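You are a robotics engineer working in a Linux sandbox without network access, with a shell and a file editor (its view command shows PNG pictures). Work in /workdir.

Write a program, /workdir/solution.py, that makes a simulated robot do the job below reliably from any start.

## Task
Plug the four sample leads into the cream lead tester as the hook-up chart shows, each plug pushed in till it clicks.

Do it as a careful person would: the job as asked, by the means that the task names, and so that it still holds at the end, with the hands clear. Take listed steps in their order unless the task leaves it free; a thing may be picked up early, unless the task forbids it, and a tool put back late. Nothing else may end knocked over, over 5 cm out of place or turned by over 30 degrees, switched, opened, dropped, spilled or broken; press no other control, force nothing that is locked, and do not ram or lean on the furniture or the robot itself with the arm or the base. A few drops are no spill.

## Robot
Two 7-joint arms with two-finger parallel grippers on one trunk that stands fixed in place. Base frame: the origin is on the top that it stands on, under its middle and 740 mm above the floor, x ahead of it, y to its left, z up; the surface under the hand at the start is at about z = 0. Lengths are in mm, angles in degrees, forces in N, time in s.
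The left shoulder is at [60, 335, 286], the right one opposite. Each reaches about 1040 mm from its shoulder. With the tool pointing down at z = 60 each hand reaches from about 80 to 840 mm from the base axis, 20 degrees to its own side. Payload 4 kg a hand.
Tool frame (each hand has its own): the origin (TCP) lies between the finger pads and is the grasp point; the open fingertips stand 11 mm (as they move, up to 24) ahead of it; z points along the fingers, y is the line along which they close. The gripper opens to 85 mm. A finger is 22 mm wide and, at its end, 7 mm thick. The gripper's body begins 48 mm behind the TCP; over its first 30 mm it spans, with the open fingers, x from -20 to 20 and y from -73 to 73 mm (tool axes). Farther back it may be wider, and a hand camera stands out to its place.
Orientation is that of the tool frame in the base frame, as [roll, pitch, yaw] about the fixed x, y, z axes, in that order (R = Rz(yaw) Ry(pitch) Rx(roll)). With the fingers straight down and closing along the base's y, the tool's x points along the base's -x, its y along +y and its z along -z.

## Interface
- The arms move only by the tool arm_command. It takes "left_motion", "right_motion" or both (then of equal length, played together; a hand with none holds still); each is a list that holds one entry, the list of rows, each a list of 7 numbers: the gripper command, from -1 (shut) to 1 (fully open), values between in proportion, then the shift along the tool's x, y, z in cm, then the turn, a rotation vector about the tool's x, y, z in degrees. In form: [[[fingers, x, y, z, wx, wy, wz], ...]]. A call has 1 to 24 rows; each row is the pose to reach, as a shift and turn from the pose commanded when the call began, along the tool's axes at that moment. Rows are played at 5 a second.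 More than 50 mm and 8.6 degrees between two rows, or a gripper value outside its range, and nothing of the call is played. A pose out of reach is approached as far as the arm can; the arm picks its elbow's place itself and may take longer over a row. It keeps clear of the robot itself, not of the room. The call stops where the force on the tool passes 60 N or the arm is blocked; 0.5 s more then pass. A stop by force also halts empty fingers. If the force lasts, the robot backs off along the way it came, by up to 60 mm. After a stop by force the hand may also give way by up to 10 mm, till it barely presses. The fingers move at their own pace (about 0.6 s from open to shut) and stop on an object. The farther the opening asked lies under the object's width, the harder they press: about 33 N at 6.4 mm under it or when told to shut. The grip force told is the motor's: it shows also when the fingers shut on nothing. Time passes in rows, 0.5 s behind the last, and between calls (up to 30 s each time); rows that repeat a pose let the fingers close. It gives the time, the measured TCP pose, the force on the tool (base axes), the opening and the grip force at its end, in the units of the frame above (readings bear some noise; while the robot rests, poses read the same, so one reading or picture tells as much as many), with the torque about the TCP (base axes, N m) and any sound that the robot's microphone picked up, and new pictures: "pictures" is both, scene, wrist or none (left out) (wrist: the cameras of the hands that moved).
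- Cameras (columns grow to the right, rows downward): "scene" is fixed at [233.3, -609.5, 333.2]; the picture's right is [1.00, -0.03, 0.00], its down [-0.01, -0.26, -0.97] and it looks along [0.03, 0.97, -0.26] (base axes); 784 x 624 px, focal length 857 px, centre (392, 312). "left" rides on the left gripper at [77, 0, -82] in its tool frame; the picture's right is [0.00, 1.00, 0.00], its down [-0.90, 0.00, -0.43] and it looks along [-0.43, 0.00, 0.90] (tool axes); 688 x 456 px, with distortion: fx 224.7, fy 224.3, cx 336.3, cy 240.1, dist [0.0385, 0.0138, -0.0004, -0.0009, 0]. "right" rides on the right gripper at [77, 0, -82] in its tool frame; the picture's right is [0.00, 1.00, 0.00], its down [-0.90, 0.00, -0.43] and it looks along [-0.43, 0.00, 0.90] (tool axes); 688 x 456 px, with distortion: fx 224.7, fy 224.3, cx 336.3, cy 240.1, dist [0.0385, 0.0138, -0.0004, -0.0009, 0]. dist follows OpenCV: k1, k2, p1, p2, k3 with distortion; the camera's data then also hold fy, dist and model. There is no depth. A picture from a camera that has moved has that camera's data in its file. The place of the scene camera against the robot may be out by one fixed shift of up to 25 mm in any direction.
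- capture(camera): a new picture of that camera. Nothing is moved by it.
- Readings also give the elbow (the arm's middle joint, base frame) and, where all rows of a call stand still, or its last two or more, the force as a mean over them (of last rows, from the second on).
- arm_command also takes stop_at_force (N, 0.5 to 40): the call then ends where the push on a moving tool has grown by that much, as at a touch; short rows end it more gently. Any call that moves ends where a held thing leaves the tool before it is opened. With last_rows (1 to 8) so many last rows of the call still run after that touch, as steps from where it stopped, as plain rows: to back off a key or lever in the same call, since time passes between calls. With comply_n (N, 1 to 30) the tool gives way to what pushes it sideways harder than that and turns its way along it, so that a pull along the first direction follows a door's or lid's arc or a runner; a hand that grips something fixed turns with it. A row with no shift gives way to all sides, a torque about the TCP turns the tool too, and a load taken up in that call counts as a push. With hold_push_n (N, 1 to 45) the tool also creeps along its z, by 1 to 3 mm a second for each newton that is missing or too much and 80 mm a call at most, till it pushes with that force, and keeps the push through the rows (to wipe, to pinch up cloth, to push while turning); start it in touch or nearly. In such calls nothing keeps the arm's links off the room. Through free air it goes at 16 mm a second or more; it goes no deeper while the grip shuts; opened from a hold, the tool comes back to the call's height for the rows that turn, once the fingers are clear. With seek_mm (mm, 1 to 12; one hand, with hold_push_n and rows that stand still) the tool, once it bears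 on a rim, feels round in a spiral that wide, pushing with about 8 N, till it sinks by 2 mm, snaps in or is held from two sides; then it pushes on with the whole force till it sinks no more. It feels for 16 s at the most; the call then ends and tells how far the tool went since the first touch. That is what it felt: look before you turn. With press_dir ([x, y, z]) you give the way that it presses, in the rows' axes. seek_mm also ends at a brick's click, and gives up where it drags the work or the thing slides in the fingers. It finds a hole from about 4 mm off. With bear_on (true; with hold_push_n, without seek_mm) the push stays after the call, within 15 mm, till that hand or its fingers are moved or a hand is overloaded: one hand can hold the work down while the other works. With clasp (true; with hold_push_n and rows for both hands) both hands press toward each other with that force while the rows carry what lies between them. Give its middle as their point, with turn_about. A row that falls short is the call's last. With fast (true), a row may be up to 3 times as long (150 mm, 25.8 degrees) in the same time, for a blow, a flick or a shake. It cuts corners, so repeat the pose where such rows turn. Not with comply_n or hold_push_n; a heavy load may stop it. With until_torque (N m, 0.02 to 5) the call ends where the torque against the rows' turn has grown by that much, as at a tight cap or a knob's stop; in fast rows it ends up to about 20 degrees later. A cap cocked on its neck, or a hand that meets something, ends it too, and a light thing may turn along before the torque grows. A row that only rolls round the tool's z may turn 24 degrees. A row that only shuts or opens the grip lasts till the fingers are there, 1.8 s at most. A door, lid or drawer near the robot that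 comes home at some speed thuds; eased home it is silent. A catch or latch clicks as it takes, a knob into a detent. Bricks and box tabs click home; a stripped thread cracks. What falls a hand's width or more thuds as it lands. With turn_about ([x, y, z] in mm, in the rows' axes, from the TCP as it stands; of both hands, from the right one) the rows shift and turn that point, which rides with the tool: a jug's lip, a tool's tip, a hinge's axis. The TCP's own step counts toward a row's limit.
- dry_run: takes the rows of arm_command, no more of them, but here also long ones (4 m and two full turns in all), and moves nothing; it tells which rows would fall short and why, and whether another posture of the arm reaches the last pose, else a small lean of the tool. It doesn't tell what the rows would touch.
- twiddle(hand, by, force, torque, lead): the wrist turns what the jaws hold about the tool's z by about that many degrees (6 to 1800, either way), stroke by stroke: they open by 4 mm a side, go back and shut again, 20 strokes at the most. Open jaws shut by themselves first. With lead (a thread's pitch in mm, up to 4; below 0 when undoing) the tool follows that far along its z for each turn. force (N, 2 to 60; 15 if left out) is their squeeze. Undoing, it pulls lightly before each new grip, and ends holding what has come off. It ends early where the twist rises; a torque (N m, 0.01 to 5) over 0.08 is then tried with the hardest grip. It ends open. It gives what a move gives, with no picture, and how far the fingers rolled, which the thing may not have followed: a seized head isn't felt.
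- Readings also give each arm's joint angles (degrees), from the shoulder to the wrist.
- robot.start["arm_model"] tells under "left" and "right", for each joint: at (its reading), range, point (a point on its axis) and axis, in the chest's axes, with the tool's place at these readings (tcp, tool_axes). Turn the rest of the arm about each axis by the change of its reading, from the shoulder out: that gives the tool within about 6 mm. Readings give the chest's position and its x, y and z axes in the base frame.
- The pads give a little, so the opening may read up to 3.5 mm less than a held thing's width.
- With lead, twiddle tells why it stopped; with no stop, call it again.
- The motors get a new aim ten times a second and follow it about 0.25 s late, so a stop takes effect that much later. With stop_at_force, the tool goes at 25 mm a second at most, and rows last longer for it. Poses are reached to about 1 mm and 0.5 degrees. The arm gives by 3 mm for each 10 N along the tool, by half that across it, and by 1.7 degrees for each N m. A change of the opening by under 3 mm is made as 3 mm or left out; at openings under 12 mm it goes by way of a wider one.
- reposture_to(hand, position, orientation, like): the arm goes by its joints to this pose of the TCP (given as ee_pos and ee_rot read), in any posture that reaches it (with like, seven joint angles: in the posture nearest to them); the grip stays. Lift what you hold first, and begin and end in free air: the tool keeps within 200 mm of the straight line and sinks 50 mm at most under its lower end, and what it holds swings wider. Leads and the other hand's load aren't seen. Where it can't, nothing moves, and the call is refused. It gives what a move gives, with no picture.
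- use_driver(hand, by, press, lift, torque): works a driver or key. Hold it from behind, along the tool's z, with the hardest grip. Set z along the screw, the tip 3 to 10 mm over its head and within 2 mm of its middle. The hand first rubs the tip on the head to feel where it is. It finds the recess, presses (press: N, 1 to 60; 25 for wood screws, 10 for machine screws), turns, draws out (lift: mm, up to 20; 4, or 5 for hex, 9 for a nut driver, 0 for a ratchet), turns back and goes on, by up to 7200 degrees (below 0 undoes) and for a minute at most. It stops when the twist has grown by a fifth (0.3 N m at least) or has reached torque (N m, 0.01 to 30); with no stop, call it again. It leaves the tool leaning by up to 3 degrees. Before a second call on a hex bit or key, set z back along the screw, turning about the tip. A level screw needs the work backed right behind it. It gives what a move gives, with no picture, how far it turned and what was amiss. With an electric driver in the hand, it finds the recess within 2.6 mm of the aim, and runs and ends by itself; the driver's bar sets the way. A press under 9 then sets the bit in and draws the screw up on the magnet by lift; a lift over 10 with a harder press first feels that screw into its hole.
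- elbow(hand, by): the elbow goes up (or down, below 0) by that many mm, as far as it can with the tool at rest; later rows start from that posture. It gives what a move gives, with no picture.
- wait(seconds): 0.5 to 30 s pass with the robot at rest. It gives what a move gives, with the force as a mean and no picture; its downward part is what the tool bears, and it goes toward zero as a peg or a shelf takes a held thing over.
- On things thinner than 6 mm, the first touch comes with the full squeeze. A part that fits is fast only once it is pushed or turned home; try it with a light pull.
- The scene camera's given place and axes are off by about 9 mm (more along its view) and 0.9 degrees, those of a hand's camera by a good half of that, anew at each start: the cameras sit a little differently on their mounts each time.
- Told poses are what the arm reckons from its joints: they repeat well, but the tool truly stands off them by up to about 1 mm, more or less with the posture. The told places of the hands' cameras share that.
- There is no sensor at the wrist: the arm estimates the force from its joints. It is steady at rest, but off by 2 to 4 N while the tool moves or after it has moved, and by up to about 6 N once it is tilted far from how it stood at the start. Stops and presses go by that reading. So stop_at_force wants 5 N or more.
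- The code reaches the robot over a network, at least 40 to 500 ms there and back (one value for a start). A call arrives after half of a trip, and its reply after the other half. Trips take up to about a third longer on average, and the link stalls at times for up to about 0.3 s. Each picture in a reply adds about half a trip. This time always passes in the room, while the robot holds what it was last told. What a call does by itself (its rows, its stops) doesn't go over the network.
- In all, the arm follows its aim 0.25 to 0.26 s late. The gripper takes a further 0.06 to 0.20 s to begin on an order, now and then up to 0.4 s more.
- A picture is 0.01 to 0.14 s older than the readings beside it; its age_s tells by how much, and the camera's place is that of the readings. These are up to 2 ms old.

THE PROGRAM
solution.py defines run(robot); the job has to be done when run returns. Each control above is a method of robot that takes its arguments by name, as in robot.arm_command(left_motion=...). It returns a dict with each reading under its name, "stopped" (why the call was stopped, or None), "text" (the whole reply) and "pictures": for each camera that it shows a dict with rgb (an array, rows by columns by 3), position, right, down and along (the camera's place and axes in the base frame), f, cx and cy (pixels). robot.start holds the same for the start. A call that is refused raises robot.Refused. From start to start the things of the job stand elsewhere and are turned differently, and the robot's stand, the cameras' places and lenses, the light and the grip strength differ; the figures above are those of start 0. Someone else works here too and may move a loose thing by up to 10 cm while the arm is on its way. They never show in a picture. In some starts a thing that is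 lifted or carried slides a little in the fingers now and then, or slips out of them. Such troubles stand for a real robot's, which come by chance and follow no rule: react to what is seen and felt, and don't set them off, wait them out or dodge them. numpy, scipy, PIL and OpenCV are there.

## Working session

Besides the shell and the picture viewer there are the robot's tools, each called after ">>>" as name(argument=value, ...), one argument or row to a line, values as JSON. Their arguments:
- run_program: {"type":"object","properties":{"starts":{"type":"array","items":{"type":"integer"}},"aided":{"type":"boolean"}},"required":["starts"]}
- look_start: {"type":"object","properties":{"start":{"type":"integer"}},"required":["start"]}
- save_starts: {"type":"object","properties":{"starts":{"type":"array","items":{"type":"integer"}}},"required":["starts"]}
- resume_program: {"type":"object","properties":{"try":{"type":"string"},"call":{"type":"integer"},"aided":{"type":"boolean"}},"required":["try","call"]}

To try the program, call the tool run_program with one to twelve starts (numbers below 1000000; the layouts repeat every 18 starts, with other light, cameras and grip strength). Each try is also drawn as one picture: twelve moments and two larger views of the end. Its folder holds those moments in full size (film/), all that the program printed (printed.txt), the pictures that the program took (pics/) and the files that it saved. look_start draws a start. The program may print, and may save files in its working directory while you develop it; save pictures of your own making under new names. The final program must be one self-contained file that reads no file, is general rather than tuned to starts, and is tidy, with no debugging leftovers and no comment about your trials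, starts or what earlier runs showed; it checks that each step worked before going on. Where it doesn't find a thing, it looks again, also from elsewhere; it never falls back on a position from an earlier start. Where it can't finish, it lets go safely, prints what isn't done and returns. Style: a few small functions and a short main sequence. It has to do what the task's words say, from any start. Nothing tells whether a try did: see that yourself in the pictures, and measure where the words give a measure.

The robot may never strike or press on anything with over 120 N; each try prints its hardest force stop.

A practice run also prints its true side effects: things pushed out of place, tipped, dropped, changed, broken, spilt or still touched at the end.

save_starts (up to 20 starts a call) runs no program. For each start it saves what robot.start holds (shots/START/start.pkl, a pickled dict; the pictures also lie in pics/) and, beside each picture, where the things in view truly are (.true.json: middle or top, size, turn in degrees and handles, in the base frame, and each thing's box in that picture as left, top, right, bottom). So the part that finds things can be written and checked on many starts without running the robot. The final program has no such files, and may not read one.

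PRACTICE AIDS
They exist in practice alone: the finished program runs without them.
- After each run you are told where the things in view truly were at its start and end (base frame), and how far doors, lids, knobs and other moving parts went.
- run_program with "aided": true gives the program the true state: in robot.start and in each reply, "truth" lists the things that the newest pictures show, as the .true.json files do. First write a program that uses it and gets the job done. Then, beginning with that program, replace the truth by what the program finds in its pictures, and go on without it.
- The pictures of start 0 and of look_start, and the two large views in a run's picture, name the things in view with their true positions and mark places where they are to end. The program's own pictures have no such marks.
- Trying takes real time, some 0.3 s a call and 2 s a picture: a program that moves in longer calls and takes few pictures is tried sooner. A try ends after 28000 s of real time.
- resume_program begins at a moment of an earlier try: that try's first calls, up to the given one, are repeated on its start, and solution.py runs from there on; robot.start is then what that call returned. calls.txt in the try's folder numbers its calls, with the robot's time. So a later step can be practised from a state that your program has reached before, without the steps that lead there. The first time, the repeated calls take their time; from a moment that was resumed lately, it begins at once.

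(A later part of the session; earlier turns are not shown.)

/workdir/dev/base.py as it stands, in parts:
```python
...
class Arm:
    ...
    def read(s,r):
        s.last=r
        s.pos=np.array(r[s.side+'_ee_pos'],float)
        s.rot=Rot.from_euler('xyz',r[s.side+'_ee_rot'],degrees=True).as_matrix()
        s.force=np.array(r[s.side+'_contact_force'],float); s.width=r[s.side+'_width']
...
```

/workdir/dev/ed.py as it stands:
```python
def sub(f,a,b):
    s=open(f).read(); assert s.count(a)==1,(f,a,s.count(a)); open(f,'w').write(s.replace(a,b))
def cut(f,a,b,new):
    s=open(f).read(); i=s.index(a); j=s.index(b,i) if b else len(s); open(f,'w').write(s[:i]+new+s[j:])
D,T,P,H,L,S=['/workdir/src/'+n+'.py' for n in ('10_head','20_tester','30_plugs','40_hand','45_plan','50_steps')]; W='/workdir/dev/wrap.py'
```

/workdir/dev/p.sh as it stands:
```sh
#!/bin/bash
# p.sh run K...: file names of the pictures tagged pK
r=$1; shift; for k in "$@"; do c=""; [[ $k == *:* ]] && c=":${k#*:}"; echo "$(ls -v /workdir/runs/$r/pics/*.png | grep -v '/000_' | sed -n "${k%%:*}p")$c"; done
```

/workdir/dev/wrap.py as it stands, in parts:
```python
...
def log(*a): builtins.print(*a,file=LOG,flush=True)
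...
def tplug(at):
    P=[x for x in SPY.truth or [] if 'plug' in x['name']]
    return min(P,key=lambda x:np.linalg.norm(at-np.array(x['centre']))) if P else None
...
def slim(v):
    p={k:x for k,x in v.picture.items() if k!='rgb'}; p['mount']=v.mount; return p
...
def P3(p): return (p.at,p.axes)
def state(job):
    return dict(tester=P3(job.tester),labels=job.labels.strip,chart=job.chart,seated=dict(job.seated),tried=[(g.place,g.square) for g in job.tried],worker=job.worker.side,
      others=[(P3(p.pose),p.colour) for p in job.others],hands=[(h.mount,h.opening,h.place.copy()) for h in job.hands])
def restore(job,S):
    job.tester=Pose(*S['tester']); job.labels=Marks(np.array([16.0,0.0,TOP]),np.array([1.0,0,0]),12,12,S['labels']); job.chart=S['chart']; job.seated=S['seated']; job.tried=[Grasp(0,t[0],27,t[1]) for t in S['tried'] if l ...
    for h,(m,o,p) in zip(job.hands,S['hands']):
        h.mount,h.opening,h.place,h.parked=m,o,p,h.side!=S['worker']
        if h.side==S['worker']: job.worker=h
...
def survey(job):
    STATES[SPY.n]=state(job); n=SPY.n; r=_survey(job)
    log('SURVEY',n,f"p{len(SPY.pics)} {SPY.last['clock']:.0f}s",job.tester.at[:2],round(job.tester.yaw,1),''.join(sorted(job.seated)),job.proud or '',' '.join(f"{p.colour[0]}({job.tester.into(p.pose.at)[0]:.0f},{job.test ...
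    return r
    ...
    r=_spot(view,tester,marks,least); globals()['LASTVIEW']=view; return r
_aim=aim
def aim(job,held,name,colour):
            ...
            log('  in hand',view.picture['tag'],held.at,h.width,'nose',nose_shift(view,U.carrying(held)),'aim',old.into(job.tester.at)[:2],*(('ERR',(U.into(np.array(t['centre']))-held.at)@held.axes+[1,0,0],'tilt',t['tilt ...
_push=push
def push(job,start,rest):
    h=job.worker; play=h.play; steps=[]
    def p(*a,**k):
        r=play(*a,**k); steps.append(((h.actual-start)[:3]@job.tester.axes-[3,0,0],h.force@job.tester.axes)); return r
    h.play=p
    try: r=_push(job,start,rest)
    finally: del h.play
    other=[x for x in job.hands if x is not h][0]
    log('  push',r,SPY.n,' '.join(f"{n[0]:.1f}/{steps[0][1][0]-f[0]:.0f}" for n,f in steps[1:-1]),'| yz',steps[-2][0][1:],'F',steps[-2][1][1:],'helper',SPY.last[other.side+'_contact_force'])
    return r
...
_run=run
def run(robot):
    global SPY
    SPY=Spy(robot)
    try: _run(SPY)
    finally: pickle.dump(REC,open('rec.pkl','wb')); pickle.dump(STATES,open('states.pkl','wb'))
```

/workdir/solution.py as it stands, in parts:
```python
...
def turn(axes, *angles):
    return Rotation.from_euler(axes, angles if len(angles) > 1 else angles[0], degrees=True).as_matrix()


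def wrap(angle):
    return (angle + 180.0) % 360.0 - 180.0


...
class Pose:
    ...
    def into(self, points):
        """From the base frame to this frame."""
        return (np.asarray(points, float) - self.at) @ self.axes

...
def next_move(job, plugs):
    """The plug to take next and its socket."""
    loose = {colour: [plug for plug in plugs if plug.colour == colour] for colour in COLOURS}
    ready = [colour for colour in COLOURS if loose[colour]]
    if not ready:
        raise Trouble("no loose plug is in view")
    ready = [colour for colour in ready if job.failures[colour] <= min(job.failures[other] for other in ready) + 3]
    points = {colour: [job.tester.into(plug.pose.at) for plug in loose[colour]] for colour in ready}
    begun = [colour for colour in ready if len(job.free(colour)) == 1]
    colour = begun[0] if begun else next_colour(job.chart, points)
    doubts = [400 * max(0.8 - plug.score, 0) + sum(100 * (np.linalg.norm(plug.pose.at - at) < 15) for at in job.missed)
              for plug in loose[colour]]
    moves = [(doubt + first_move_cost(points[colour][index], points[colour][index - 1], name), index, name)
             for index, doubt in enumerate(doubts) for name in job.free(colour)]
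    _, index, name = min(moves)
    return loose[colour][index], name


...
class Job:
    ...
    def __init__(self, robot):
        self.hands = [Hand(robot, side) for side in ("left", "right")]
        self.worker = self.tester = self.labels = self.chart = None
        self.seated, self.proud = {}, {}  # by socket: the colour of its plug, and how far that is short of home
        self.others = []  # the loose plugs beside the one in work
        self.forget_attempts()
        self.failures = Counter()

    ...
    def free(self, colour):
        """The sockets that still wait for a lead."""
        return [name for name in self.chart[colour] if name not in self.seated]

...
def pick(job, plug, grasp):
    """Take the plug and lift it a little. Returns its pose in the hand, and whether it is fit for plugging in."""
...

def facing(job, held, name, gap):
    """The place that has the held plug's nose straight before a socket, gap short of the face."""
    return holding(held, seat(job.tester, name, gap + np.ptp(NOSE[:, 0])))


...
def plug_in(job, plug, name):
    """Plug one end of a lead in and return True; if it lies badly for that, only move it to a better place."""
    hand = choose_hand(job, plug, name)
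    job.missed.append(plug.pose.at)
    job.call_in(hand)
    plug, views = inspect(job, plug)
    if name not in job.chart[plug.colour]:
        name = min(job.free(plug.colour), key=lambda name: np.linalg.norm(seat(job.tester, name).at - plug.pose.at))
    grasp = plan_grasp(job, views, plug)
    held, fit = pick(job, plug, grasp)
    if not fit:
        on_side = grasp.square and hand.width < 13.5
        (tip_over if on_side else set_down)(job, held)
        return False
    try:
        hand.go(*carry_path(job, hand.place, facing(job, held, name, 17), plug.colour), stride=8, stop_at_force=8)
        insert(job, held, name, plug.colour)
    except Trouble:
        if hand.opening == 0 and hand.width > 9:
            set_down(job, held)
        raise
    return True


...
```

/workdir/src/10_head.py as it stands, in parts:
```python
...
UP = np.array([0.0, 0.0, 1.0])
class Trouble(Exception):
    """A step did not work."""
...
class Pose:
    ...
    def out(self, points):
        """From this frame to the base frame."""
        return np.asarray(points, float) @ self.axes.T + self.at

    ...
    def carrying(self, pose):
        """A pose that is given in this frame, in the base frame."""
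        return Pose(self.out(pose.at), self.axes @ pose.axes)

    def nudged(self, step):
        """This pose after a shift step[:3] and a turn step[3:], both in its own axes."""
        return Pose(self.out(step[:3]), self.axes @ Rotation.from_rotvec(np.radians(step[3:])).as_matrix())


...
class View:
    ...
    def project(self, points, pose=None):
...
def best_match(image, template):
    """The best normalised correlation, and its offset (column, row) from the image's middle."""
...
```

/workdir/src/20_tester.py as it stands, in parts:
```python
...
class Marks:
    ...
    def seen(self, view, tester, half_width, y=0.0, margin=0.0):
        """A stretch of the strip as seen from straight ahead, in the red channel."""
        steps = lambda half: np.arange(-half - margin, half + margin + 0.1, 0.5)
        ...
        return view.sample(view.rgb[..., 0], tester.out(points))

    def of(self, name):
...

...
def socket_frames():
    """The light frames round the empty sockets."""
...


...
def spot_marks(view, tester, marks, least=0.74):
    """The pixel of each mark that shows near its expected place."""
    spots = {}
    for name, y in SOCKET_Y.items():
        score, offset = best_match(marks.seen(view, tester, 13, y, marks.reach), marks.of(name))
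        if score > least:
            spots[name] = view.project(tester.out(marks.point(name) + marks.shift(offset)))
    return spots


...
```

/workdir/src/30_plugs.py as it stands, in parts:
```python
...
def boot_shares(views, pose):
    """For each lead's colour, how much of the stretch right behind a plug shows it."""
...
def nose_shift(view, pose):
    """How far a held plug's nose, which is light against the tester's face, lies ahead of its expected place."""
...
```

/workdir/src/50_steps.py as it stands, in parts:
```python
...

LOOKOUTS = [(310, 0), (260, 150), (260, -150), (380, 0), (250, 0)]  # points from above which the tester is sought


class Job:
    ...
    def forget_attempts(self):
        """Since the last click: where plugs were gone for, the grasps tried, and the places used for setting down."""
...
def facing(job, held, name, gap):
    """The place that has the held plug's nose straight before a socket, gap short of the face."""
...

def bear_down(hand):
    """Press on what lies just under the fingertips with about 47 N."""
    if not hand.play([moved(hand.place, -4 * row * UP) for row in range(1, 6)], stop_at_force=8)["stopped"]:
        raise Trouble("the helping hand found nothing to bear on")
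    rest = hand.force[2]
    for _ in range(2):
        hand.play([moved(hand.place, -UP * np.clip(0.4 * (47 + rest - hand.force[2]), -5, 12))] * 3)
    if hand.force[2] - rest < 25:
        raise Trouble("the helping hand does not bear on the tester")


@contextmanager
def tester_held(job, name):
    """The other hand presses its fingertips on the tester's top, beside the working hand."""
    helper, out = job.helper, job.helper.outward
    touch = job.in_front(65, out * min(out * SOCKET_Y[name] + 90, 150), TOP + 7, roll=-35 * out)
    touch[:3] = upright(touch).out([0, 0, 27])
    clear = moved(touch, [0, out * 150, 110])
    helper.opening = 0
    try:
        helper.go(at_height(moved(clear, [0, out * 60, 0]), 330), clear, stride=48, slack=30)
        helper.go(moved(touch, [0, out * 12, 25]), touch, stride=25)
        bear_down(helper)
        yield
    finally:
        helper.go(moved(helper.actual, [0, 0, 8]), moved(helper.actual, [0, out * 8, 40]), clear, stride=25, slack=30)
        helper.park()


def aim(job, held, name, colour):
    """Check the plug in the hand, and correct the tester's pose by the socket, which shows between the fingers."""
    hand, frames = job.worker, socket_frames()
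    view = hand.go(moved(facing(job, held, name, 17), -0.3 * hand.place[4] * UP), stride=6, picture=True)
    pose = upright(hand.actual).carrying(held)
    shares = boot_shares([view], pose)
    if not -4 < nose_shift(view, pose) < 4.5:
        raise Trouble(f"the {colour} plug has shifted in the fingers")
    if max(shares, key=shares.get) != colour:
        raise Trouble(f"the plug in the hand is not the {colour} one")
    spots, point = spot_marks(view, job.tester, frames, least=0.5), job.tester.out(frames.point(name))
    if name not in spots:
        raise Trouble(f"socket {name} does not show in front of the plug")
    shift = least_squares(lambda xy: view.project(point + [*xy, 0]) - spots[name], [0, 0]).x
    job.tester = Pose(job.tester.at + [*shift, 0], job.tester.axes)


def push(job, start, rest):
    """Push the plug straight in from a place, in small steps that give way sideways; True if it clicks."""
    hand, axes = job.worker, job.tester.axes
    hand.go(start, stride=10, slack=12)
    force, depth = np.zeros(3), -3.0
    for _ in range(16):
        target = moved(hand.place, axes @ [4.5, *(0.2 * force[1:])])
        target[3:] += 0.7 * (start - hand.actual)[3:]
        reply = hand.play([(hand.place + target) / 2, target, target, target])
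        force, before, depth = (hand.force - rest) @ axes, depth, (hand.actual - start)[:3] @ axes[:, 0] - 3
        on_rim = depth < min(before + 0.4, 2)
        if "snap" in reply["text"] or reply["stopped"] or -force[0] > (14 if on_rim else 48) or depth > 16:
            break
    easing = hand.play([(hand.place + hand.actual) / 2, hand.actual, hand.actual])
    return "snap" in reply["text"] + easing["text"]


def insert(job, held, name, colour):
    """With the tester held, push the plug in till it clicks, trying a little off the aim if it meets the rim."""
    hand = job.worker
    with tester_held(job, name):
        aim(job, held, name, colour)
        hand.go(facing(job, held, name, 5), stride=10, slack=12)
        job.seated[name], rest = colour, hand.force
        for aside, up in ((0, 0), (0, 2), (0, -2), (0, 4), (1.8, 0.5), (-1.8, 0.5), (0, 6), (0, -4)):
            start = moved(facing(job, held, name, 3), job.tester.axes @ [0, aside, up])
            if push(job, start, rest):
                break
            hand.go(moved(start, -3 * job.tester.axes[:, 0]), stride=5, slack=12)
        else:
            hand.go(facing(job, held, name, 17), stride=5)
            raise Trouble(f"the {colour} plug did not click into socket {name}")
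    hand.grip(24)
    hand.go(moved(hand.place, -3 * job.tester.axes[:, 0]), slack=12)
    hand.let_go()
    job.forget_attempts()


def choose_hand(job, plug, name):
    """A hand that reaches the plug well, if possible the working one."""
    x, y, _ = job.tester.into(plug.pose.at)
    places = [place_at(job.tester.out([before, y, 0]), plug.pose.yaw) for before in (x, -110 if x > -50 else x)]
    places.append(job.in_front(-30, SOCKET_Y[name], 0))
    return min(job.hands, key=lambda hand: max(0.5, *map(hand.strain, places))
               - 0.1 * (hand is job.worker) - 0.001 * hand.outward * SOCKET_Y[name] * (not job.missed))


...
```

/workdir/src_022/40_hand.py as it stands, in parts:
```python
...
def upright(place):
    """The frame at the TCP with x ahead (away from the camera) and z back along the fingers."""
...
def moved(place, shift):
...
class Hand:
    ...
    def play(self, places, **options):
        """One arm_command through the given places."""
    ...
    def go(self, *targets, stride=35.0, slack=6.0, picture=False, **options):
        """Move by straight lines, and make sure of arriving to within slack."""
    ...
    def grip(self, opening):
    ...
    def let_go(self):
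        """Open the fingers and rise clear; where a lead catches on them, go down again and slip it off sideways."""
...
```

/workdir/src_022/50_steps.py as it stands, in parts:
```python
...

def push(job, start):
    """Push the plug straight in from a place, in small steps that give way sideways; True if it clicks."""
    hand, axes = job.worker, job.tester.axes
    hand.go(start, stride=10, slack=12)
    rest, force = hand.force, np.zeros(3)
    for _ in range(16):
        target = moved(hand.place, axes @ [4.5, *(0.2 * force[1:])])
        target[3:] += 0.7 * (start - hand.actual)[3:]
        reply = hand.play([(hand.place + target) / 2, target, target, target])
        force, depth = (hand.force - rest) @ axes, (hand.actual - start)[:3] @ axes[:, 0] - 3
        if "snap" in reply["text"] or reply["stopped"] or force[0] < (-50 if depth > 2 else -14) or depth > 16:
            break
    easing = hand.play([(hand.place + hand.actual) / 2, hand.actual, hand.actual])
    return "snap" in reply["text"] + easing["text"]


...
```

```bash
cd /workdir && sed -n 1,100p runs/024_start41/log.txt | grep -v "push True" | cut -c1-170; ls runs/024_start41
```

```text
calib 12 left [450.9 119.7   0. ] -2.4 [ -6.9   0.2 -11.8  -0.2   0.3  -0.2] [[450.0, 120.0, 40.0]]
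calib 22 right [449.1 120.5   0. ] -2.3 [ 2.6  2.8 -0.4  0.2  0.3  0.4] [[450.0, 120.0, 40.0]]
chart 23 r2C y1A b4B w3D
SURVEY 23 p17 90s [404.2 122.4] -2.3   w(-40,-174,20) b(-52,-20,30) b(-71,17,28) w(-23,-215,21) y(-46,-109,7) y(-54,-73,5) r(-121,74,29) r(-144,111,29)
 move black [-52.3 -19.8] -> B
  inspect p18 black 0.99 z6.0 [28.6  0.  -0. ] TRUE bla [ 0.9 -0.7 -0. ] yaw 29 tilt 88 [0.0, 13.0]
  grasp 0 r SQ  cost 0 [-5.  -0.  19.7] [28.6 -0.  -0. ] 27 entry [0. 0.]
  in hand p21 [  4.7  -0.  -19.8] 14.8 nose -0.25 aim [ 0.2 -0.4] ERR [0.8 0.4 0.1] tilt 89 [39.0, 52.0]
SURVEY 58 p23 178s [404.2 122.5] -2.3 B  w(-40,-174,20) b(-61,24,34) w(-23,-215,21) y(-46,-109,6) r(-120,74,29) y(-51,-72,3) r(-144,111,30)
 move black [-61.   23.6] -> 4
  inspect p24 black 0.98 z6.0 [33.9  0.  -0. ] TRUE bla [ 0.8  0.1 -0. ] yaw 34 tilt 90 [0.0, 12.0]
  grasp 1 r SQ  cost 0 [-5.   0.  19.7] [33.9 -0.  -0. ] 27 entry [0. 0.]
  in hand p27 [  5.6  -0.  -19.7] 14.8 nose -0.25 aim [ 0.3 -0.5] ERR [0.3 0.1 0.8] tilt 90 [39.0, 52.0]
SURVEY 93 p29 266s [404.3 122.3] -2.3 4B  w(-40,-174,21) w(-23,-214,21) y(-47,-107,-13) r(-120,73,29) y(-41,-65,-27) r(-144,111,29)
 move yellow [-41.5 -64.5] -> 1
  inspect p30 yellow 0.93 z6.0 [-22.2  -0.   -0. ] TRUE yel [-0.9 -0.5 -0. ] yaw -23 tilt 90 [0.0, 12.0]
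  grasp 2 l SQ  cost 18 [-10.9  -0.   21.7] [-22.2  15.   -0. ] 27 entry [-12.  24.]
  in hand p33 [  5.4   0.  -24.1] 14.8 nose 8.5 aim [0. 0.] ERR [ 5.5 -0.3  0.4] tilt 94 [33.0, 48.0]
      # 119 arm_ ['left hand out of reach, approached as far as the arm can: row 2 (row 2: joint 4 at its end (1 is at the shoulder); short by 5.0 mm and 0.0 degrees)']
      # 120 arm_ ['left hand out of reach, approached as far as the arm can: row 3 (row 3: joint 4 at its end (1 is at the shoulder); short by 7.0 mm and 0.0 degrees)']
  set down 122 [-55.7 140.1] ()
PRINT 122 the yellow plug has shifted in the fingers
SURVEY 126 p35 369s [404.3 122.5] -2.3 4B  w(-40,-174,21) y(-38,133,27) w(-23,-214,21) r(-144,111,31) y(-94,-87,-67) r(-121,74,29)
 move yellow [-93.6 -87.3] -> A
  inspect p36 yellow 0.98 z7.4 [-66.3   9.6   5.5] TRUE yel [ 0.1 -0.9  0.4] yaw -66 tilt 78 [-2.0, 19.0]
  grasp 3 r SQ  cost 10 [-5.2  0.1 20.7] [-66.3  -9.6   5.5] 27 entry [28. -0.]
PRINT 139 the fingers shut to 0.0 mm, which is no hold on the plug
SURVEY 144 p40 417s [406.  121.8] -2.4 4B  w(-40,-174,20) y(-94,-78,-62) y(-38,133,26) r(-144,111,33) w(-23,-215,21) r(-121,73,30)
 move red [-120.7   73.5] -> C
  inspect p41 red 0.97 z6.0 [29.7  0.  -0. ] TRUE red [ 1.4 -0.1 -0. ] yaw 29 tilt 90 [0.0, 12.0]
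  grasp 4 r SQ  cost 9 [-5.  -2.  19.7] [29.7 -0.  -0. ] 27 entry [  0. -12.]
  in hand p44 [  4.5   0.  -19.6] 14.8 nose 0.0 aim [-1.4 -0.5] ERR [ 0.7 -0.  -0. ] tilt 90 [39.0, 51.0]
SURVEY 182 p46 521s [404.2 122.3] -2.3 4BC  w(-40,-174,21) w(-23,-214,21) r(-138,95,76) y(-94,64,29) y(-93,-81,-30|89)
 move red [-137.9   94.6] -> 2
  inspect p47 red 0.98 z6.0 [74.2  0.  -0. ] TRUE red [ 0.9 -0.4 -0. ] yaw 74 tilt 90 [0.0, 12.0]
  grasp 5 r SQ  cost 0 [-5.  -0.  19.7] [74.2 -0.  -0. ] 27 entry [0. 0.]
  in hand p50 [  6.    0.  -19.4] 14.8 nose -0.5 aim [ 0.1 -0.1] ERR [-0.2 -0.8 -0.3] tilt 94 [37.0, 52.0]
SURVEY 220 p52 615s [404.6 122.5] -2.3 24BC  w(-40,-174,21) w(-23,-215,21) y(-79,32,36|81) y(-98,-93,-35)
 move yellow [-78.8  31.5] -> 1
  inspect p53 yellow 0.87 z8.8 [26.1 15.8 89.1] TRUE yel [-1.   0.8  0.9] yaw -64 tilt 76 [-2.0, 22.0]
  grasp 6 l SQ  cost 0 [-5.  19.7  0. ] [ 26.1 -15.8  -0.9] 27 entry [-12. -36.]
PRINT 235 the fingers shut to 0.0 mm, which is no hold on the plug
SURVEY 240 p57 671s [404.6 122.4] -2.3 24BC  w(-23,-214,20) w(-40,-174,20) y(-65,56,13) y(-91,-81,-33)
 move yellow [-65.2  55.7] -> 1
  inspect p58 yellow 0.95 z13.7 [ 9.1 14.4  5.9] TRUE yel [-0.7 -0.1  1.1] yaw 8 tilt 76 [4.0, 26.0]
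  grasp 7 l SQ  cost 5 [-5.   0.  19.7] [  9.1 -14.4   5.9] 27 entry [-48.  24.]
PRINT 256 the fingers shut to 0.0 mm, which is no hold on the plug
SURVEY 261 p62 729s [404.3 122.5] -2.3 24BC  w(-23,-215,21) w(-40,-174,20) y(-42,57,5|88) y(-89,-81,-51)
 move white [ -40.4 -174.2] -> 3
  inspect p63 white 0.98 z6.0 [20.8  0.   0. ] TRUE whi [ 1. -1. -0.] yaw 21 tilt 90 [0.0, 12.0]
  grasp 8 r SQ  cost 0 [-5.   0.  19.7] [20.8 -0.   0. ] 27 entry [0. 0.]
  in hand p66 [  4.9   0.  -20.1] 14.8 nose 0.0 aim [ 0.3 -0.5] ERR [ 0.7 -0.1  0.8] tilt 90 [40.0, 52.0]
      # 301 arm_ ['right hand out of reach, approached as far as the arm can: row 12 (row 12: joint 4 at its end (1 is at the shoulder); short by 12.0 mm and 1.0 degrees)
SURVEY 297 p72 844s [404.3 122.3] -2.3 234BC  y(-42,57,-1|87) w(-84,-102,-60) y(-115,54,177|58)
 move white [ -83.9 -101.7] -> D
  inspect p73 white 0.82 z6.0 [-57.4   0.    0. ] TRUE whi [ 1.1 -0.8 -0. ] yaw -57 tilt 89 [0.0, 13.0]
  grasp 9 r SQ  cost 52 [-5.  -2.  19.7] [-57.4  -0.    0. ] 27 entry [ -0. -12.]
PRINT 310 the right hand did not get to its place (out of reach)
SURVEY 315 p81 900s [406.2 122. ] -2.4 234BC  y(-43,57,-0|87) w(-84,-101,-61|84) y(-118,55,177|44)
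 move white [ -83.9 -101. ] -> D
  inspect p82 white 0.8 z6.0 [-57.5   0.    0. ] TRUE whi [ 0.9 -0.6 -0. ] yaw -57 tilt 89 [0.0, 13.0]
  grasp 10 r SQ  cost 125 [-18.7  -2.   21.9] [-57.5  30.    0. ] 27 entry [ 14. -12.]
  in hand p85 [  5.2   0.  -28.8] 14.8 nose -11.75 aim [0. 0.] ERR [-16.3  -0.1   0.4] tilt 90 [30.0, 42.0]
  set down 348 [ -83.9 -150. ] ()
PRINT 348 the white plug has shifted in the fingers
SURVEY 352 p87 998s [406.2 121.7] -2.4 234BC  w(-76,-120,-46) y(-99,-65,-46|85) y(-42,52,-9|79)
 move white [ -76. -120.] -> D
  inspect p88 white 0.95 z6.0 [-46.8  -0.   -0. ] TRUE whi [-1.  -0.7 -0. ] yaw -47 tilt 89 [0.0, 13.0]
  grasp 11 l SQ  cost 0 [-5.   0.  19.7] [-46.8   0.   -0. ] 27 entry [0. 0.]
  in hand p91 [  4.9  -0.  -19.7] 14.8 nose 0.25 aim [-0.1 -0.4] ERR [-0.7 -0.1  0.4] tilt 89 [40.0, 52.0]
SURVEY 386 p96 1101s [406.  121.7] -2.4 234BCD  y(-42,51,-13|81) y(-100,-63,-48|89)
 move yellow [-42.4  51.2] -> 1
  inspect p97 yellow 0.84 z6.9 [-8.9 10.2  2.7] TRUE yel [-0.9 -0.5  0.9] yaw -8 tilt 77 [-2.0, 19.0]
  grasp 12 l SQ  cost 33 [-13.9  -0.   21.7] [-9.6  4.8  2.6] 27 entry [  0. -48.]
PRINT 401 the fingers shut to 0.0 mm, which is no hold on the plug
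SURVEY 406 p101 1146s [404.3 122.4] -2.3 234BCD  y(-33,62,-13|81) y(-103,-79,-45|84)
 move yellow [-103.4  -78.6] -> A
  inspect p102 yellow 0.87 z8.8 [-47.5   6.6 -11.2] TRUE yel [ 0.8 -1.8 -2.9] yaw -45 tilt 90 [0.0, 12.0]
  grasp 13 r SQ  cost 22 [-5.1 -0.2 20.6] [-47.5  -6.6 -11.2] 27 entry [  0. -24.]
  held 417 [  4.9  -0.  -21.3] False 15.7
  set down 421 [-153.8  -95.4] ()
SURVEY 424 p107 1202s [406.  121.9] -2.4 234BCD  y(-153,-99,-73|88) y(-44,46,-9|78)
 move yellow [-152.5  -99.4] -> A
  inspect p108 yellow 0.98 z6.0 [-69.6   0.    0. ] TRUE yel [ 0.2 -1.1 -0. ] yaw -69 tilt 90 [0.0, 12.0]
  grasp 14 r SQ  cost 0 [-5.  -0.  19.7] [-69.6  -0.    0. ] 27 entry [0. 0.]
  in hand p111 [  5.1  -0.  -19.6] 14.8 nose 0.5 aim [-1.3 -0.1] ERR [ 1.   0.1 -0.2] tilt 92 [38.0, 52.0]
SURVEY 463 p113 1302s [404.4 122.3] -2.3 234ABCD  y(-41,40,16)
 move yellow [-40.7  40.3] -> 1
  inspect p114 yellow 0.94 z6.0 [15.  0. -0.] TRUE yel [-0.7  0.   1. ] yaw 15 tilt 84 [-1.0, 15.0]
  grasp 15 l SQ  cost 43 [-13.9   0.   21.7] [15. 15. -0.] 22 entry [-36. -36.]
PRINT 478 the fingers shut to 2.0 mm, which is no hold on the plug
      # 487 arm_ ['right hand out of reach, approached as far as the arm can: row 12 (row 12: joint 4 at its end (1 is at the shoulder); short by 12.0 mm and 1.0 degrees)
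SURVEY 483 p121 1377s [404.4 122.3] -2.3 234ABCD  y(-45,77,36|88)
calls.txt
film
film.png
log.txt
pics
printed.txt
rec.pkl
solution.py
states.pkl
```

```bash
cd /workdir && cp -r src src_024 && cat > /tmp/e.py <<'EOF'
exec(open('dev/ed.py').read())
sub(T,'''        score, offset = best_match(marks.seen(view, tester, 13, y, marks.reach), marks.of(name))
''','''        seen = marks.seen(view, tester, 13, y, marks.reach)
        score, offset = best_match(np.minimum(seen, np.percentile(seen[len(seen) // 2:], 90)), marks.of(name))
''')
cut(S,'def bear_down','@contextmanager','''def bear_down(hand, ahead):
    """Press on what lies just under the fingertips with about 45 N, and lean against a push that will come."""
    if not hand.play([moved(hand.place, -4 * row * UP) for row in range(1, 6)], stop_at_force=8)["stopped"]:
        raise Trouble("the helping hand found nothing to bear on")
    rest = hand.force
    for lean in (0, 12, 12):
        load = hand.force - rest
        down, back = np.clip([0.4 * (45 - load[2]), 0.5 * (lean - load @ ahead)], -5, 12)
        hand.play([moved(hand.place, -down * UP - back * ahead)] * 3)
    if hand.force[2] - rest[2] < 25:
        raise Trouble("the helping hand does not bear on the tester")


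''')
sub(S,'        bear_down(helper)\n','        bear_down(helper, job.tester.axes[:, 0])\n')
cut(S,'def aim(','def push(','''def look_at_nose(job, held, name):
    """Hold the plug before its socket, and follow it if it has slid in the fingers. Returns the view and its pose."""
    hand, slid = job.worker, 0.0
    for _ in range(3):
        now = held.nudged([slid, 0, 0, 0, 0, 0])
        view = hand.go(moved(facing(job, now, name, 19), -0.3 * hand.place[4] * UP), stride=6, picture=True)
        shift = nose_shift(view, upright(hand.actual).carrying(now))
        if abs(shift) < 2.5 and slid + shift > -4.5:
            return view, now
        slid = np.clip(slid + shift, -4, 10)
    raise Trouble("the plug has slid too far in the fingers")


def aim(job, held, name, colour):
    """Check the plug in the hand, and correct the tester's pose by the socket, which shows between the fingers."""
    view, held = look_at_nose(job, held, name)
    shares, frames = boot_shares([view], upright(job.worker.actual).carrying(held)), socket_frames()
    if max(shares, key=shares.get) != colour:
        raise Trouble(f"the plug in the hand is not the {colour} one")
    spots, point = spot_marks(view, job.tester, frames, least=0.5), job.tester.out(frames.point(name))
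    if name not in spots:
        raise Trouble(f"socket {name} does not show in front of the plug")
    shift = least_squares(lambda xy: view.project(point + [*xy, 0]) - spots[name], [0, 0]).x
    job.tester = Pose(job.tester.at + [*shift, 0], job.tester.axes)
    return held


''')
cut(S,'def insert(','def choose_hand','''def insert(job, held, name, colour):
    """With the tester held, push the plug in till it clicks; if it meets the rim or jams, try a little off the aim."""
    hand = job.worker
    with tester_held(job, name):
        for aside, up, lean in OFF_AIM:
            aimed = aim(job, held, name, colour).nudged([0, 0, 0, 0, lean, 0])
            job.seated[name] = colour
            if push(job, moved(facing(job, aimed, name, 3), job.tester.axes @ [0, aside, up])):
                break
            hand.go(moved(hand.place, -16 * job.tester.axes[:, 0]), stride=5, slack=12)
        else:
            raise Trouble(f"the {colour} plug did not click into socket {name}")
    hand.grip(24)
    hand.go(moved(hand.place, -3 * job.tester.axes[:, 0]), slack=12)
    hand.let_go()
    job.forget_attempts()


''')
sub(S,'''def push(job, start, rest):''','''def push(job, start):''')
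sub(S,'''    hand.go(start, stride=10, slack=12)
    force, depth = np.zeros(3), -3.0
''','''    hand.go(moved(start, -2 * axes[:, 0]), stride=10, slack=12)
    rest, force, depth = hand.force, np.zeros(3), -3.0
    hand.go(start, slack=12)
''')
sub(S,'''points from above which the tester is sought
''','''points from above which the tester is sought
OFF_AIM = [(0, 0, 0), (0, 2, 0), (0, -2, -3), (0, 1, 3), (0, 4, 0), (1.8, 0, 0), (-1.8, 0, 0), (0, 6, 0), (0, -4, 0)]
''')
EOF
python3 /tmp/e.py; grep -h -A8 "push False" runs/01[4-9]*/log.txt runs/02[0-3]*/log.txt | grep "push\|in hand" | cut -c1-170 | head -40
```

```text
  push False 155 0.2/2 1.1/9 1.2/13 1.3/21 | yz [-0.5  1.6] F [2.4 4.3] helper [-6.2, -6.3, 42.7]
  push False 160 6.7/9 8.4/12 14.5/11 | yz [-2.4  0.8] F [-2.2 -3.5] helper [0.7, 2.0, 0.7]
  push False 278 -1.8/5 -1.6/11 -1.8/17 | yz [ 0.3 -1.5] F [-1.6  3.5] helper [-8.6, 8.5, 41.0]
  push False 284 -0.5/3 0.6/9 1.5/14 | yz [-0.6 -1. ] F [-2.7  4.5] helper [-7.4, 9.4, 42.0]
  push True 291 -1.1/6 0.1/9 2.5/13 6.1/15 | yz [-0.1  1.6] F [-5.1  8.5] helper [-8.5, 8.8, 41.1]
  in hand p84 [  5.1  -0.  -19.6] 14.7 aim [1.4 0.2] ERR [-0.1  0.1 -0.3] tilt 90 [39.0, 51.0]
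  push True 327 0.9/2 2.7/6 4.4/11 8.4/13 | yz [-0.1  0.2] F [-0.5  2.3] helper [-6.0, -9.2, 34.9]
  push False 264 -0.3/4 -0.2/9 0.1/16 | yz [1.3 0.3] F [1.3 2.4] helper [-6.9, -9.2, 40.4]
  push False 270 -1.1/5 -1.1/10 -1.0/18 | yz [-0.5  0.2] F [1.1 2.7] helper [-6.5, -7.9, 39.3]
  push False 276 -1.2/6 -1.1/11 -0.9/16 | yz [-0.4  0.5] F [0.1 3. ] helper [-7.2, -7.5, 38.6]
  push False 282 -1.1/4 -0.9/11 -0.6/17 | yz [-0.   0.6] F [1.9 1.7] helper [-7.0, -7.6, 38.8]
  push False 288 0.3/3 0.5/9 0.8/17 | yz [-0.3  0.1] F [2.1 2.4] helper [-7.4, -8.1, 39.5]
  push False 294 -1.1/5 -1.0/11 -0.8/18 | yz [-0.2  0.6] F [2.4 1.7] helper [-5.3, -6.4, 38.7]
  push False 300 -0.7/4 -0.6/10 -0.6/17 | yz [-0.4  0.9] F [2.  0.9] helper [-5.3, -6.5, 39.0]
  push False 306 -0.8/5 -0.6/12 -0.4/17 | yz [-0.5  0.8] F [1.7 4. ] helper [-5.4, -6.5, 39.0]
  push False 196 -0.5/3 -0.1/11 0.5/19 | yz [ 0.4 -0.1] F [2.  4.6] helper [-7.4, 10.8, 34.0]
  push True 206 -1.0/3 -0.8/11 2.3/13 2.3/20 6.0/22 10.4/23 15.2/21 | yz [-1.4 -1.4] F [-0.6 -2.3] helper [-4.0, 8.9, 33.0]
  in hand p55 [  5.1   0.  -19.6] 14.7 aim [-1.  -1.6] ERR [ 0.5 -0.1 -0.3] tilt 90 [39.0, 51.0]
  push True 245 0.5/3 2.2/8 3.8/14 4.5/19 5.6/23 9.6/25 | yz [ 0.8 -0. ] F [1.8 4.4] helper [-3.9, -7.5, 36.3]
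  push False 416 0.6/-0 1.1/6 1.5/12 1.7/19 | yz [0.2 0.5] F [-0.6  6.1] helper [-5.3, -11.0, 38.6]
  push False 422 0.4/3 0.5/10 0.7/16 | yz [0.6 0.3] F [0.1 4. ] helper [-4.8, -9.6, 37.6]
  push False 429 0.1/1 0.3/7 0.6/14 1.2/20 | yz [0.8 0. ] F [0.4 3.7] helper [-5.9, -9.0, 36.6]
  push False 435 0.5/3 0.7/11 0.9/17 | yz [0.8 0. ] F [1.  5.8] helper [-4.3, -8.6, 36.7]
  push False 441 0.7/1 0.9/8 0.9/15 | yz [0.5 0.2] F [0.8 4.1] helper [-5.0, -8.1, 36.1]
  push True 452 0.6/0 2.4/6 2.5/12 2.7/20 2.9/26 7.2/27 10.8/27 16.3/24 | yz [2.3 0.3] F [1.6 1.7] helper [-0.5, -7.8, 36.6]
  in hand p138 [  5.2   0.  -19.8] 14.8 aim [ 0.7 -0.9] ERR [0.3 0.5 0.1] tilt 90 [39.0, 51.0]
  push True 492 1.3/-0 3.0/5 4.9/10 6.9/13 9.9/16 | yz [0.5 0.2] F [3.8 2.1] helper [-7.9, 12.7, 39.8]
  push False 305 -1.3/5 -0.2/8 1.2/14 1.9/18 | yz [-0.3  0.4] F [1.1 3.1] helper [-9.1, -7.9, 45.2]
  push False 311 1.7/6 1.8/11 1.8/16 | yz [-0.2 -1.5] F [-2.3 -3.4] helper [-9.8, -7.9, 44.8]
  push False 317 1.2/6 1.3/11 1.6/16 | yz [-0.2  2.8] F [0.  3.3] helper [-8.6, -9.1, 46.5]
  push False 323 1.2/7 1.3/12 1.4/18 | yz [-0.1 -3.2] F [-2.1 -4.3] helper [-8.9, -8.3, 44.6]
  push False 329 1.0/6 1.2/11 1.3/17 | yz [-1.7  0.4] F [-3.1 -0.7] helper [-9.6, -8.6, 44.8]
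  push False 335 1.0/6 1.1/10 1.2/15 | yz [1.7 0.4] F [3.9 2.4] helper [-7.9, -9.9, 46.3]
  push False 341 0.7/5 0.7/12 0.8/19 | yz [-0.  -4.4] F [-0.6 -5.2] helper [-7.4, -9.0, 45.0]
  push False 347 0.4/6 0.8/12 1.1/17 | yz [-0.   5.2] F [2.9 8.6] helper [-9.0, -9.5, 45.2]
```

```bash
cd /workdir && cp src_024/20_tester.py src/20_tester.py && cat > /tmp/e.py <<'EOF'
exec(open('dev/ed.py').read())
sub(S,'facing(job, now, name, 19)','facing(job, now, name)')
sub(S,'facing(job, held, name, 17), plug.colour)','facing(job, held, name), plug.colour)')
sub(S,'def facing(job, held, name, gap):','def facing(job, held, name, gap=21.0):')
sub(L,'''    begun = [colour for colour in ready if len(job.free(colour)) == 1]
''','''    begun = [colour for colour in job.begun if colour in ready]
''')
sub(L,"colour = begun[0] if begun","colour = begun[-1] if begun")
sub(S,'''        self.others = []  # the loose plugs beside the one in work
''','''        self.others = []  # the loose plugs beside the one in work
        self.begun = []  # the colours of the leads that were picked up, the latest last
''')
sub(S,'''    held, fit = pick(job, plug, grasp)
''','''    held, fit = pick(job, plug, grasp)
    job.begun.append(plug.colour)
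''')
# dev hooks
cut(W,'_aim=aim','_push=push','''_nose=look_at_nose
def look_at_nose(job,held,name):
    h=job.worker; go=h.go; V=[]
    def g(*a,**k): V.append(go(*a,**k)); return V[-1]
    h.go=g; r=None
    try: r=_nose(job,held,name); return r
    finally:
        del h.go
        if V:
            now=r[1] if r else held
            U=upright(h.actual); t=tplug(U.out(now.at)); view=V[-1]
            REC.append(('aim',slim(view),h.actual.copy(),P3(now),P3(job.tester),name,h.width))
            log('  in hand',view.picture['tag'],now.at,h.width,'nose',nose_shift(view,U.carrying(now)),'SLID %.1f'%held.into(now.at)[0] if len(V)>1 else '',*(('ERR',(U.into(np.array(t['centre']))-now.at)@now.axes+[1,0,0],'tilt',t['tilt'],t.get('foot_top_z')) if t else ()))
_bear=bear_down
def bear_down(hand,ahead):
    f=hand.force; _bear(hand,ahead); log('  bear',f,hand.force)
if globals().get('PEEK'):
    _close=close_on
    def close_on(hand,grasp):
        go=hand.go
        def g(*way,**k):
            for w in way:
                v=go(w,picture=True,**k); p=upright(grasp.place).out([5,0,-19.7]); t=tplug(p)
                log('    peek',v.picture['tag'],(w-grasp.place)[:3]@turn('z',w[3]),(np.array(t['centre'])-p)@turn('z',w[3]),'yaw %.0f'%wrap(t['yaw']+90-w[3]),t['tilt'],t['foot_top_z'])
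        hand.go=g
        try: return _close(hand,grasp)
        finally: del hand.go
''')
sub(W,'def push(job,start,rest):','def push(job,start):')
sub(W,'_push(job,start,rest)','_push(job,start)')
sub(W,"steps[1:-1]","steps[2:-1]")
sub(W,"    STATES[SPY.n]=state(job); n=SPY.n;","    if len(STATES)>=globals().get('LIMIT',99): raise SystemExit\n    STATES[SPY.n]=state(job); n=SPY.n;")
sub(W,"    try: _run(SPY)\n","    try: _run(SPY)\n    except SystemExit: pass\n")
sub(W,"worker=job.worker.side,","worker=job.worker.side,begun=list(job.begun),")
sub(W,"job.seated=S['seated'];","job.seated=S['seated']; job.begun=S.get('begun',[]);")
EOF
python3 /tmp/e.py; cat > mk.sh <<'EOF'
#!/bin/bash
# mk.sh [run call [python]]: development build;  mk.sh final: the program alone
cd /workdir
if [ "$1" = final ]; then cat src/*.py > solution.py
else { cat src/*.py; echo; [ -n "$1" ] && echo "RESUME=('$1',$2)"; echo "$3"; cat dev/wrap.py; } > solution.py; fi
python3 -m py_compile solution.py && python3 -m pyflakes solution.py 2>/dev/null | head
EOF
./mk.sh 024_start41 463 "PEEK=1;LIMIT=2"
```

```text
(no output)
```

>>> resume_program(
  try="024_start41",
  call=463,
  aided=true,
)

```text
start 41: the program ran to its end; ended at 1429 s after 47 calls; force stops 0; side effects: none; picture: runs/025_start41/film.png
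truly, at the start (base frame, mm): red sample lead middle [194.0, 173.0, 3.0]; red lead plug middle [265.0, 238.0, 6.0], turned -61.0 degrees; red lead plug middle [287.0, 200.0, 6.0], turned -61.0 degrees; black sample lead middle [260.0, 78.0, 4.0]; black lead plug middle [333.0, 142.0, 6.0], turned -61.0 degrees; black lead plug middle [351.0, 103.0, 6.0], turned -61.0 degrees; yellow sample lead middle [257.0, 23.0, 4.0]; yellow lead plug middle [347.0, 51.0, 6.0], turned -87.0 degrees; yellow lead plug middle [354.0, 14.0, 6.0], turned -83.0 degrees; white sample lead middle [277.0, -104.0, 3.0]; white lead plug middle [357.0, -51.0, 6.0], turned -69.0 degrees; white lead plug middle [372.0, -92.0, 6.0], turned -69.0 degrees; cream lead tester middle [450.0, 120.0, 40.0], turned -92.0 degrees; brown wire reel middle [620.0, 454.0, 25.0], turned -90.0 degrees; hook-up chart middle [612.0, 147.0, 140.0], turned -94.0 degrees; orange wire reel middle [632.0, 532.0, 25.0], turned -90.0 degrees
truly, at the end (base frame, mm): red sample lead middle [329.0, 122.0, 22.0]; red lead plug middle [399.0, 227.0, 45.0], turned -90.0 degrees; red lead plug middle [390.0, 18.0, 45.0], turned -95.0 degrees; black sample lead middle [322.0, 114.0, 16.0]; black lead plug middle [395.0, 156.0, 44.0], turned -95.0 degrees; black lead plug middle [392.0, 54.0, 45.0], turned -94.0 degrees; yellow sample lead middle [296.0, 113.0, 16.0]; yellow lead plug middle [375.0, 181.0, 8.0], turned -64.0 degrees; yellow lead plug middle [393.0, 89.0, 45.0], turned -92.0 degrees; white sample lead middle [321.0, 85.0, 24.0]; white lead plug middle [397.0, 191.0, 45.0], turned -90.0 degrees; white lead plug middle [389.0, -18.0, 45.0], turned -93.0 degrees; leaflet middle [569.0, -540.0, 133.0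], turned -90.0 degrees; green controller board middle [310.0, -540.0, 16.0], turned -90.0 degrees; cream lead tester middle [450.0, 120.0, 40.0], turned -92.0 degrees; hook-up chart middle [612.0, 147.0, 140.0], turned -94.0 degrees
the fingers shut to 2.3 mm, which is no hold on the plug
the fingers shut to 0.0 mm, which is no hold on the plug
```

```bash
cd /workdir && cat runs/025_start41/log.txt | cut -c1-170; cat dev/m.py | head -20
```

```text
SURVEY 463 p2 1302s [404.5 122.3] -2.3 234ABCD  y(-41,40,15)
 move yellow [-40.9  40.4] -> 1
  inspect p3 yellow 0.93 z6.0 [15.3  0.  -0. ] TRUE yel [-0.6  0.2  1. ] yaw 15 tilt 84 [-1.0, 15.0]
  grasp 0 l SQ  cost 43 [-13.9  -0.   21.7] [15.3 15.  -0. ] 22 entry [-36. -36.]
    peek p6 [-36.  -36.   10.7] [ 2.5  0.4 -3. ] yaw -0 84 [-1.0, 15.0]
    peek p7 [-36.    0.   10.7] [ 2.9 28.3 -3. ] yaw 4 85 [-1.0, 15.0]
    peek p8 [-36.   0.   6.] [ 1.1 37.  -2. ] yaw 14 81 [-1.0, 17.0]
    peek p9 [0. 0. 6.] [ 6.5 37.6 -3. ] yaw 23 83 [-1.0, 16.0]
PRINT 481 the fingers shut to 2.3 mm, which is no hold on the plug
      # 490 arm_ ['right hand out of reach, approached as far as the arm can: row 12 (row 12: joint 4 at its end (1 is at the shoulder); short by 12.0 mm and 1.0 degrees)
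SURVEY 486 p14 1380s [404.4 122.3] -2.3 234ABCD  y(-48,77,38|88)
 move yellow [-48.2  77. ] -> 1
  inspect p15 yellow 0.81 z6.0 [36.4  0.   0. ] TRUE yel [ 0.8 -0.2  1. ] yaw 38 tilt 84 [-1.0, 15.0]
  grasp 1 r SQ  cost 71 [-18.7   0.   21.9] [36.4 30.   0. ] 27 entry [-0. 48.]
    peek p18 [-0.  48.  10.5] [ 4.1 -0.6 -6.4] yaw 2 84 [-1.0, 15.0]
    peek p19 [ 0.   0.  10.5] [  7.6 -19.4  -6.4] yaw 7 86 [-1.0, 14.0]
    peek p20 [0. 0. 6.] [  8.4 -20.   -6.4] yaw 6 86 [-1.0, 14.0]
    peek p21 [0. 0. 6.] [  8.4 -20.   -6.4] yaw 6 86 [-1.0, 14.0]
PRINT 505 the fingers shut to 0.0 mm, which is no hold on the plug
import sys,cv2,numpy as np
out,cols,sc=sys.argv[1],int(sys.argv[2]),float(sys.argv[3])
ims=[]
for f in sys.argv[4:]:
    crop=None
    if ':' in f: f,c=f.split(':'); crop=list(map(int,c.split(',')))
    im=cv2.imread(f)
    if crop: im=im[crop[1]:crop[3],crop[0]:crop[2]]
    im=cv2.resize(im,None,fx=sc,fy=sc,interpolation=cv2.INTER_CUBIC if sc>1 else cv2.INTER_AREA)
    cv2.putText(im,f.split('/')[-1][:-4],(3,14),0,0.5,(0,0,255),1); ims.append(im)
h=max(i.shape[0] for i in ims);w=max(i.shape[1] for i in ims)
ims=[cv2.copyMakeBorder(i,0,h-i.shape[0],0,w-i.shape[1],0) for i in ims]
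while len(ims)%cols: ims.append(np.zeros_like(ims[0]))
cv2.imwrite(out,np.vstack([np.hstack(ims[r:r+cols]) for r in range(0,len(ims),cols)]))
```

```bash
cd /workdir && python3 dev/m.py v/a.png 4 0.9 $(dev/p.sh 025_start41 5:130,40,560,400 6:130,40,560,400 7:130,40,560,400 9:130,40,560,400 17:130,40,560,400 18:130,40,560,400 19:130,40,560,400 20:130,40,560,400)
```

```text
(no output)
```

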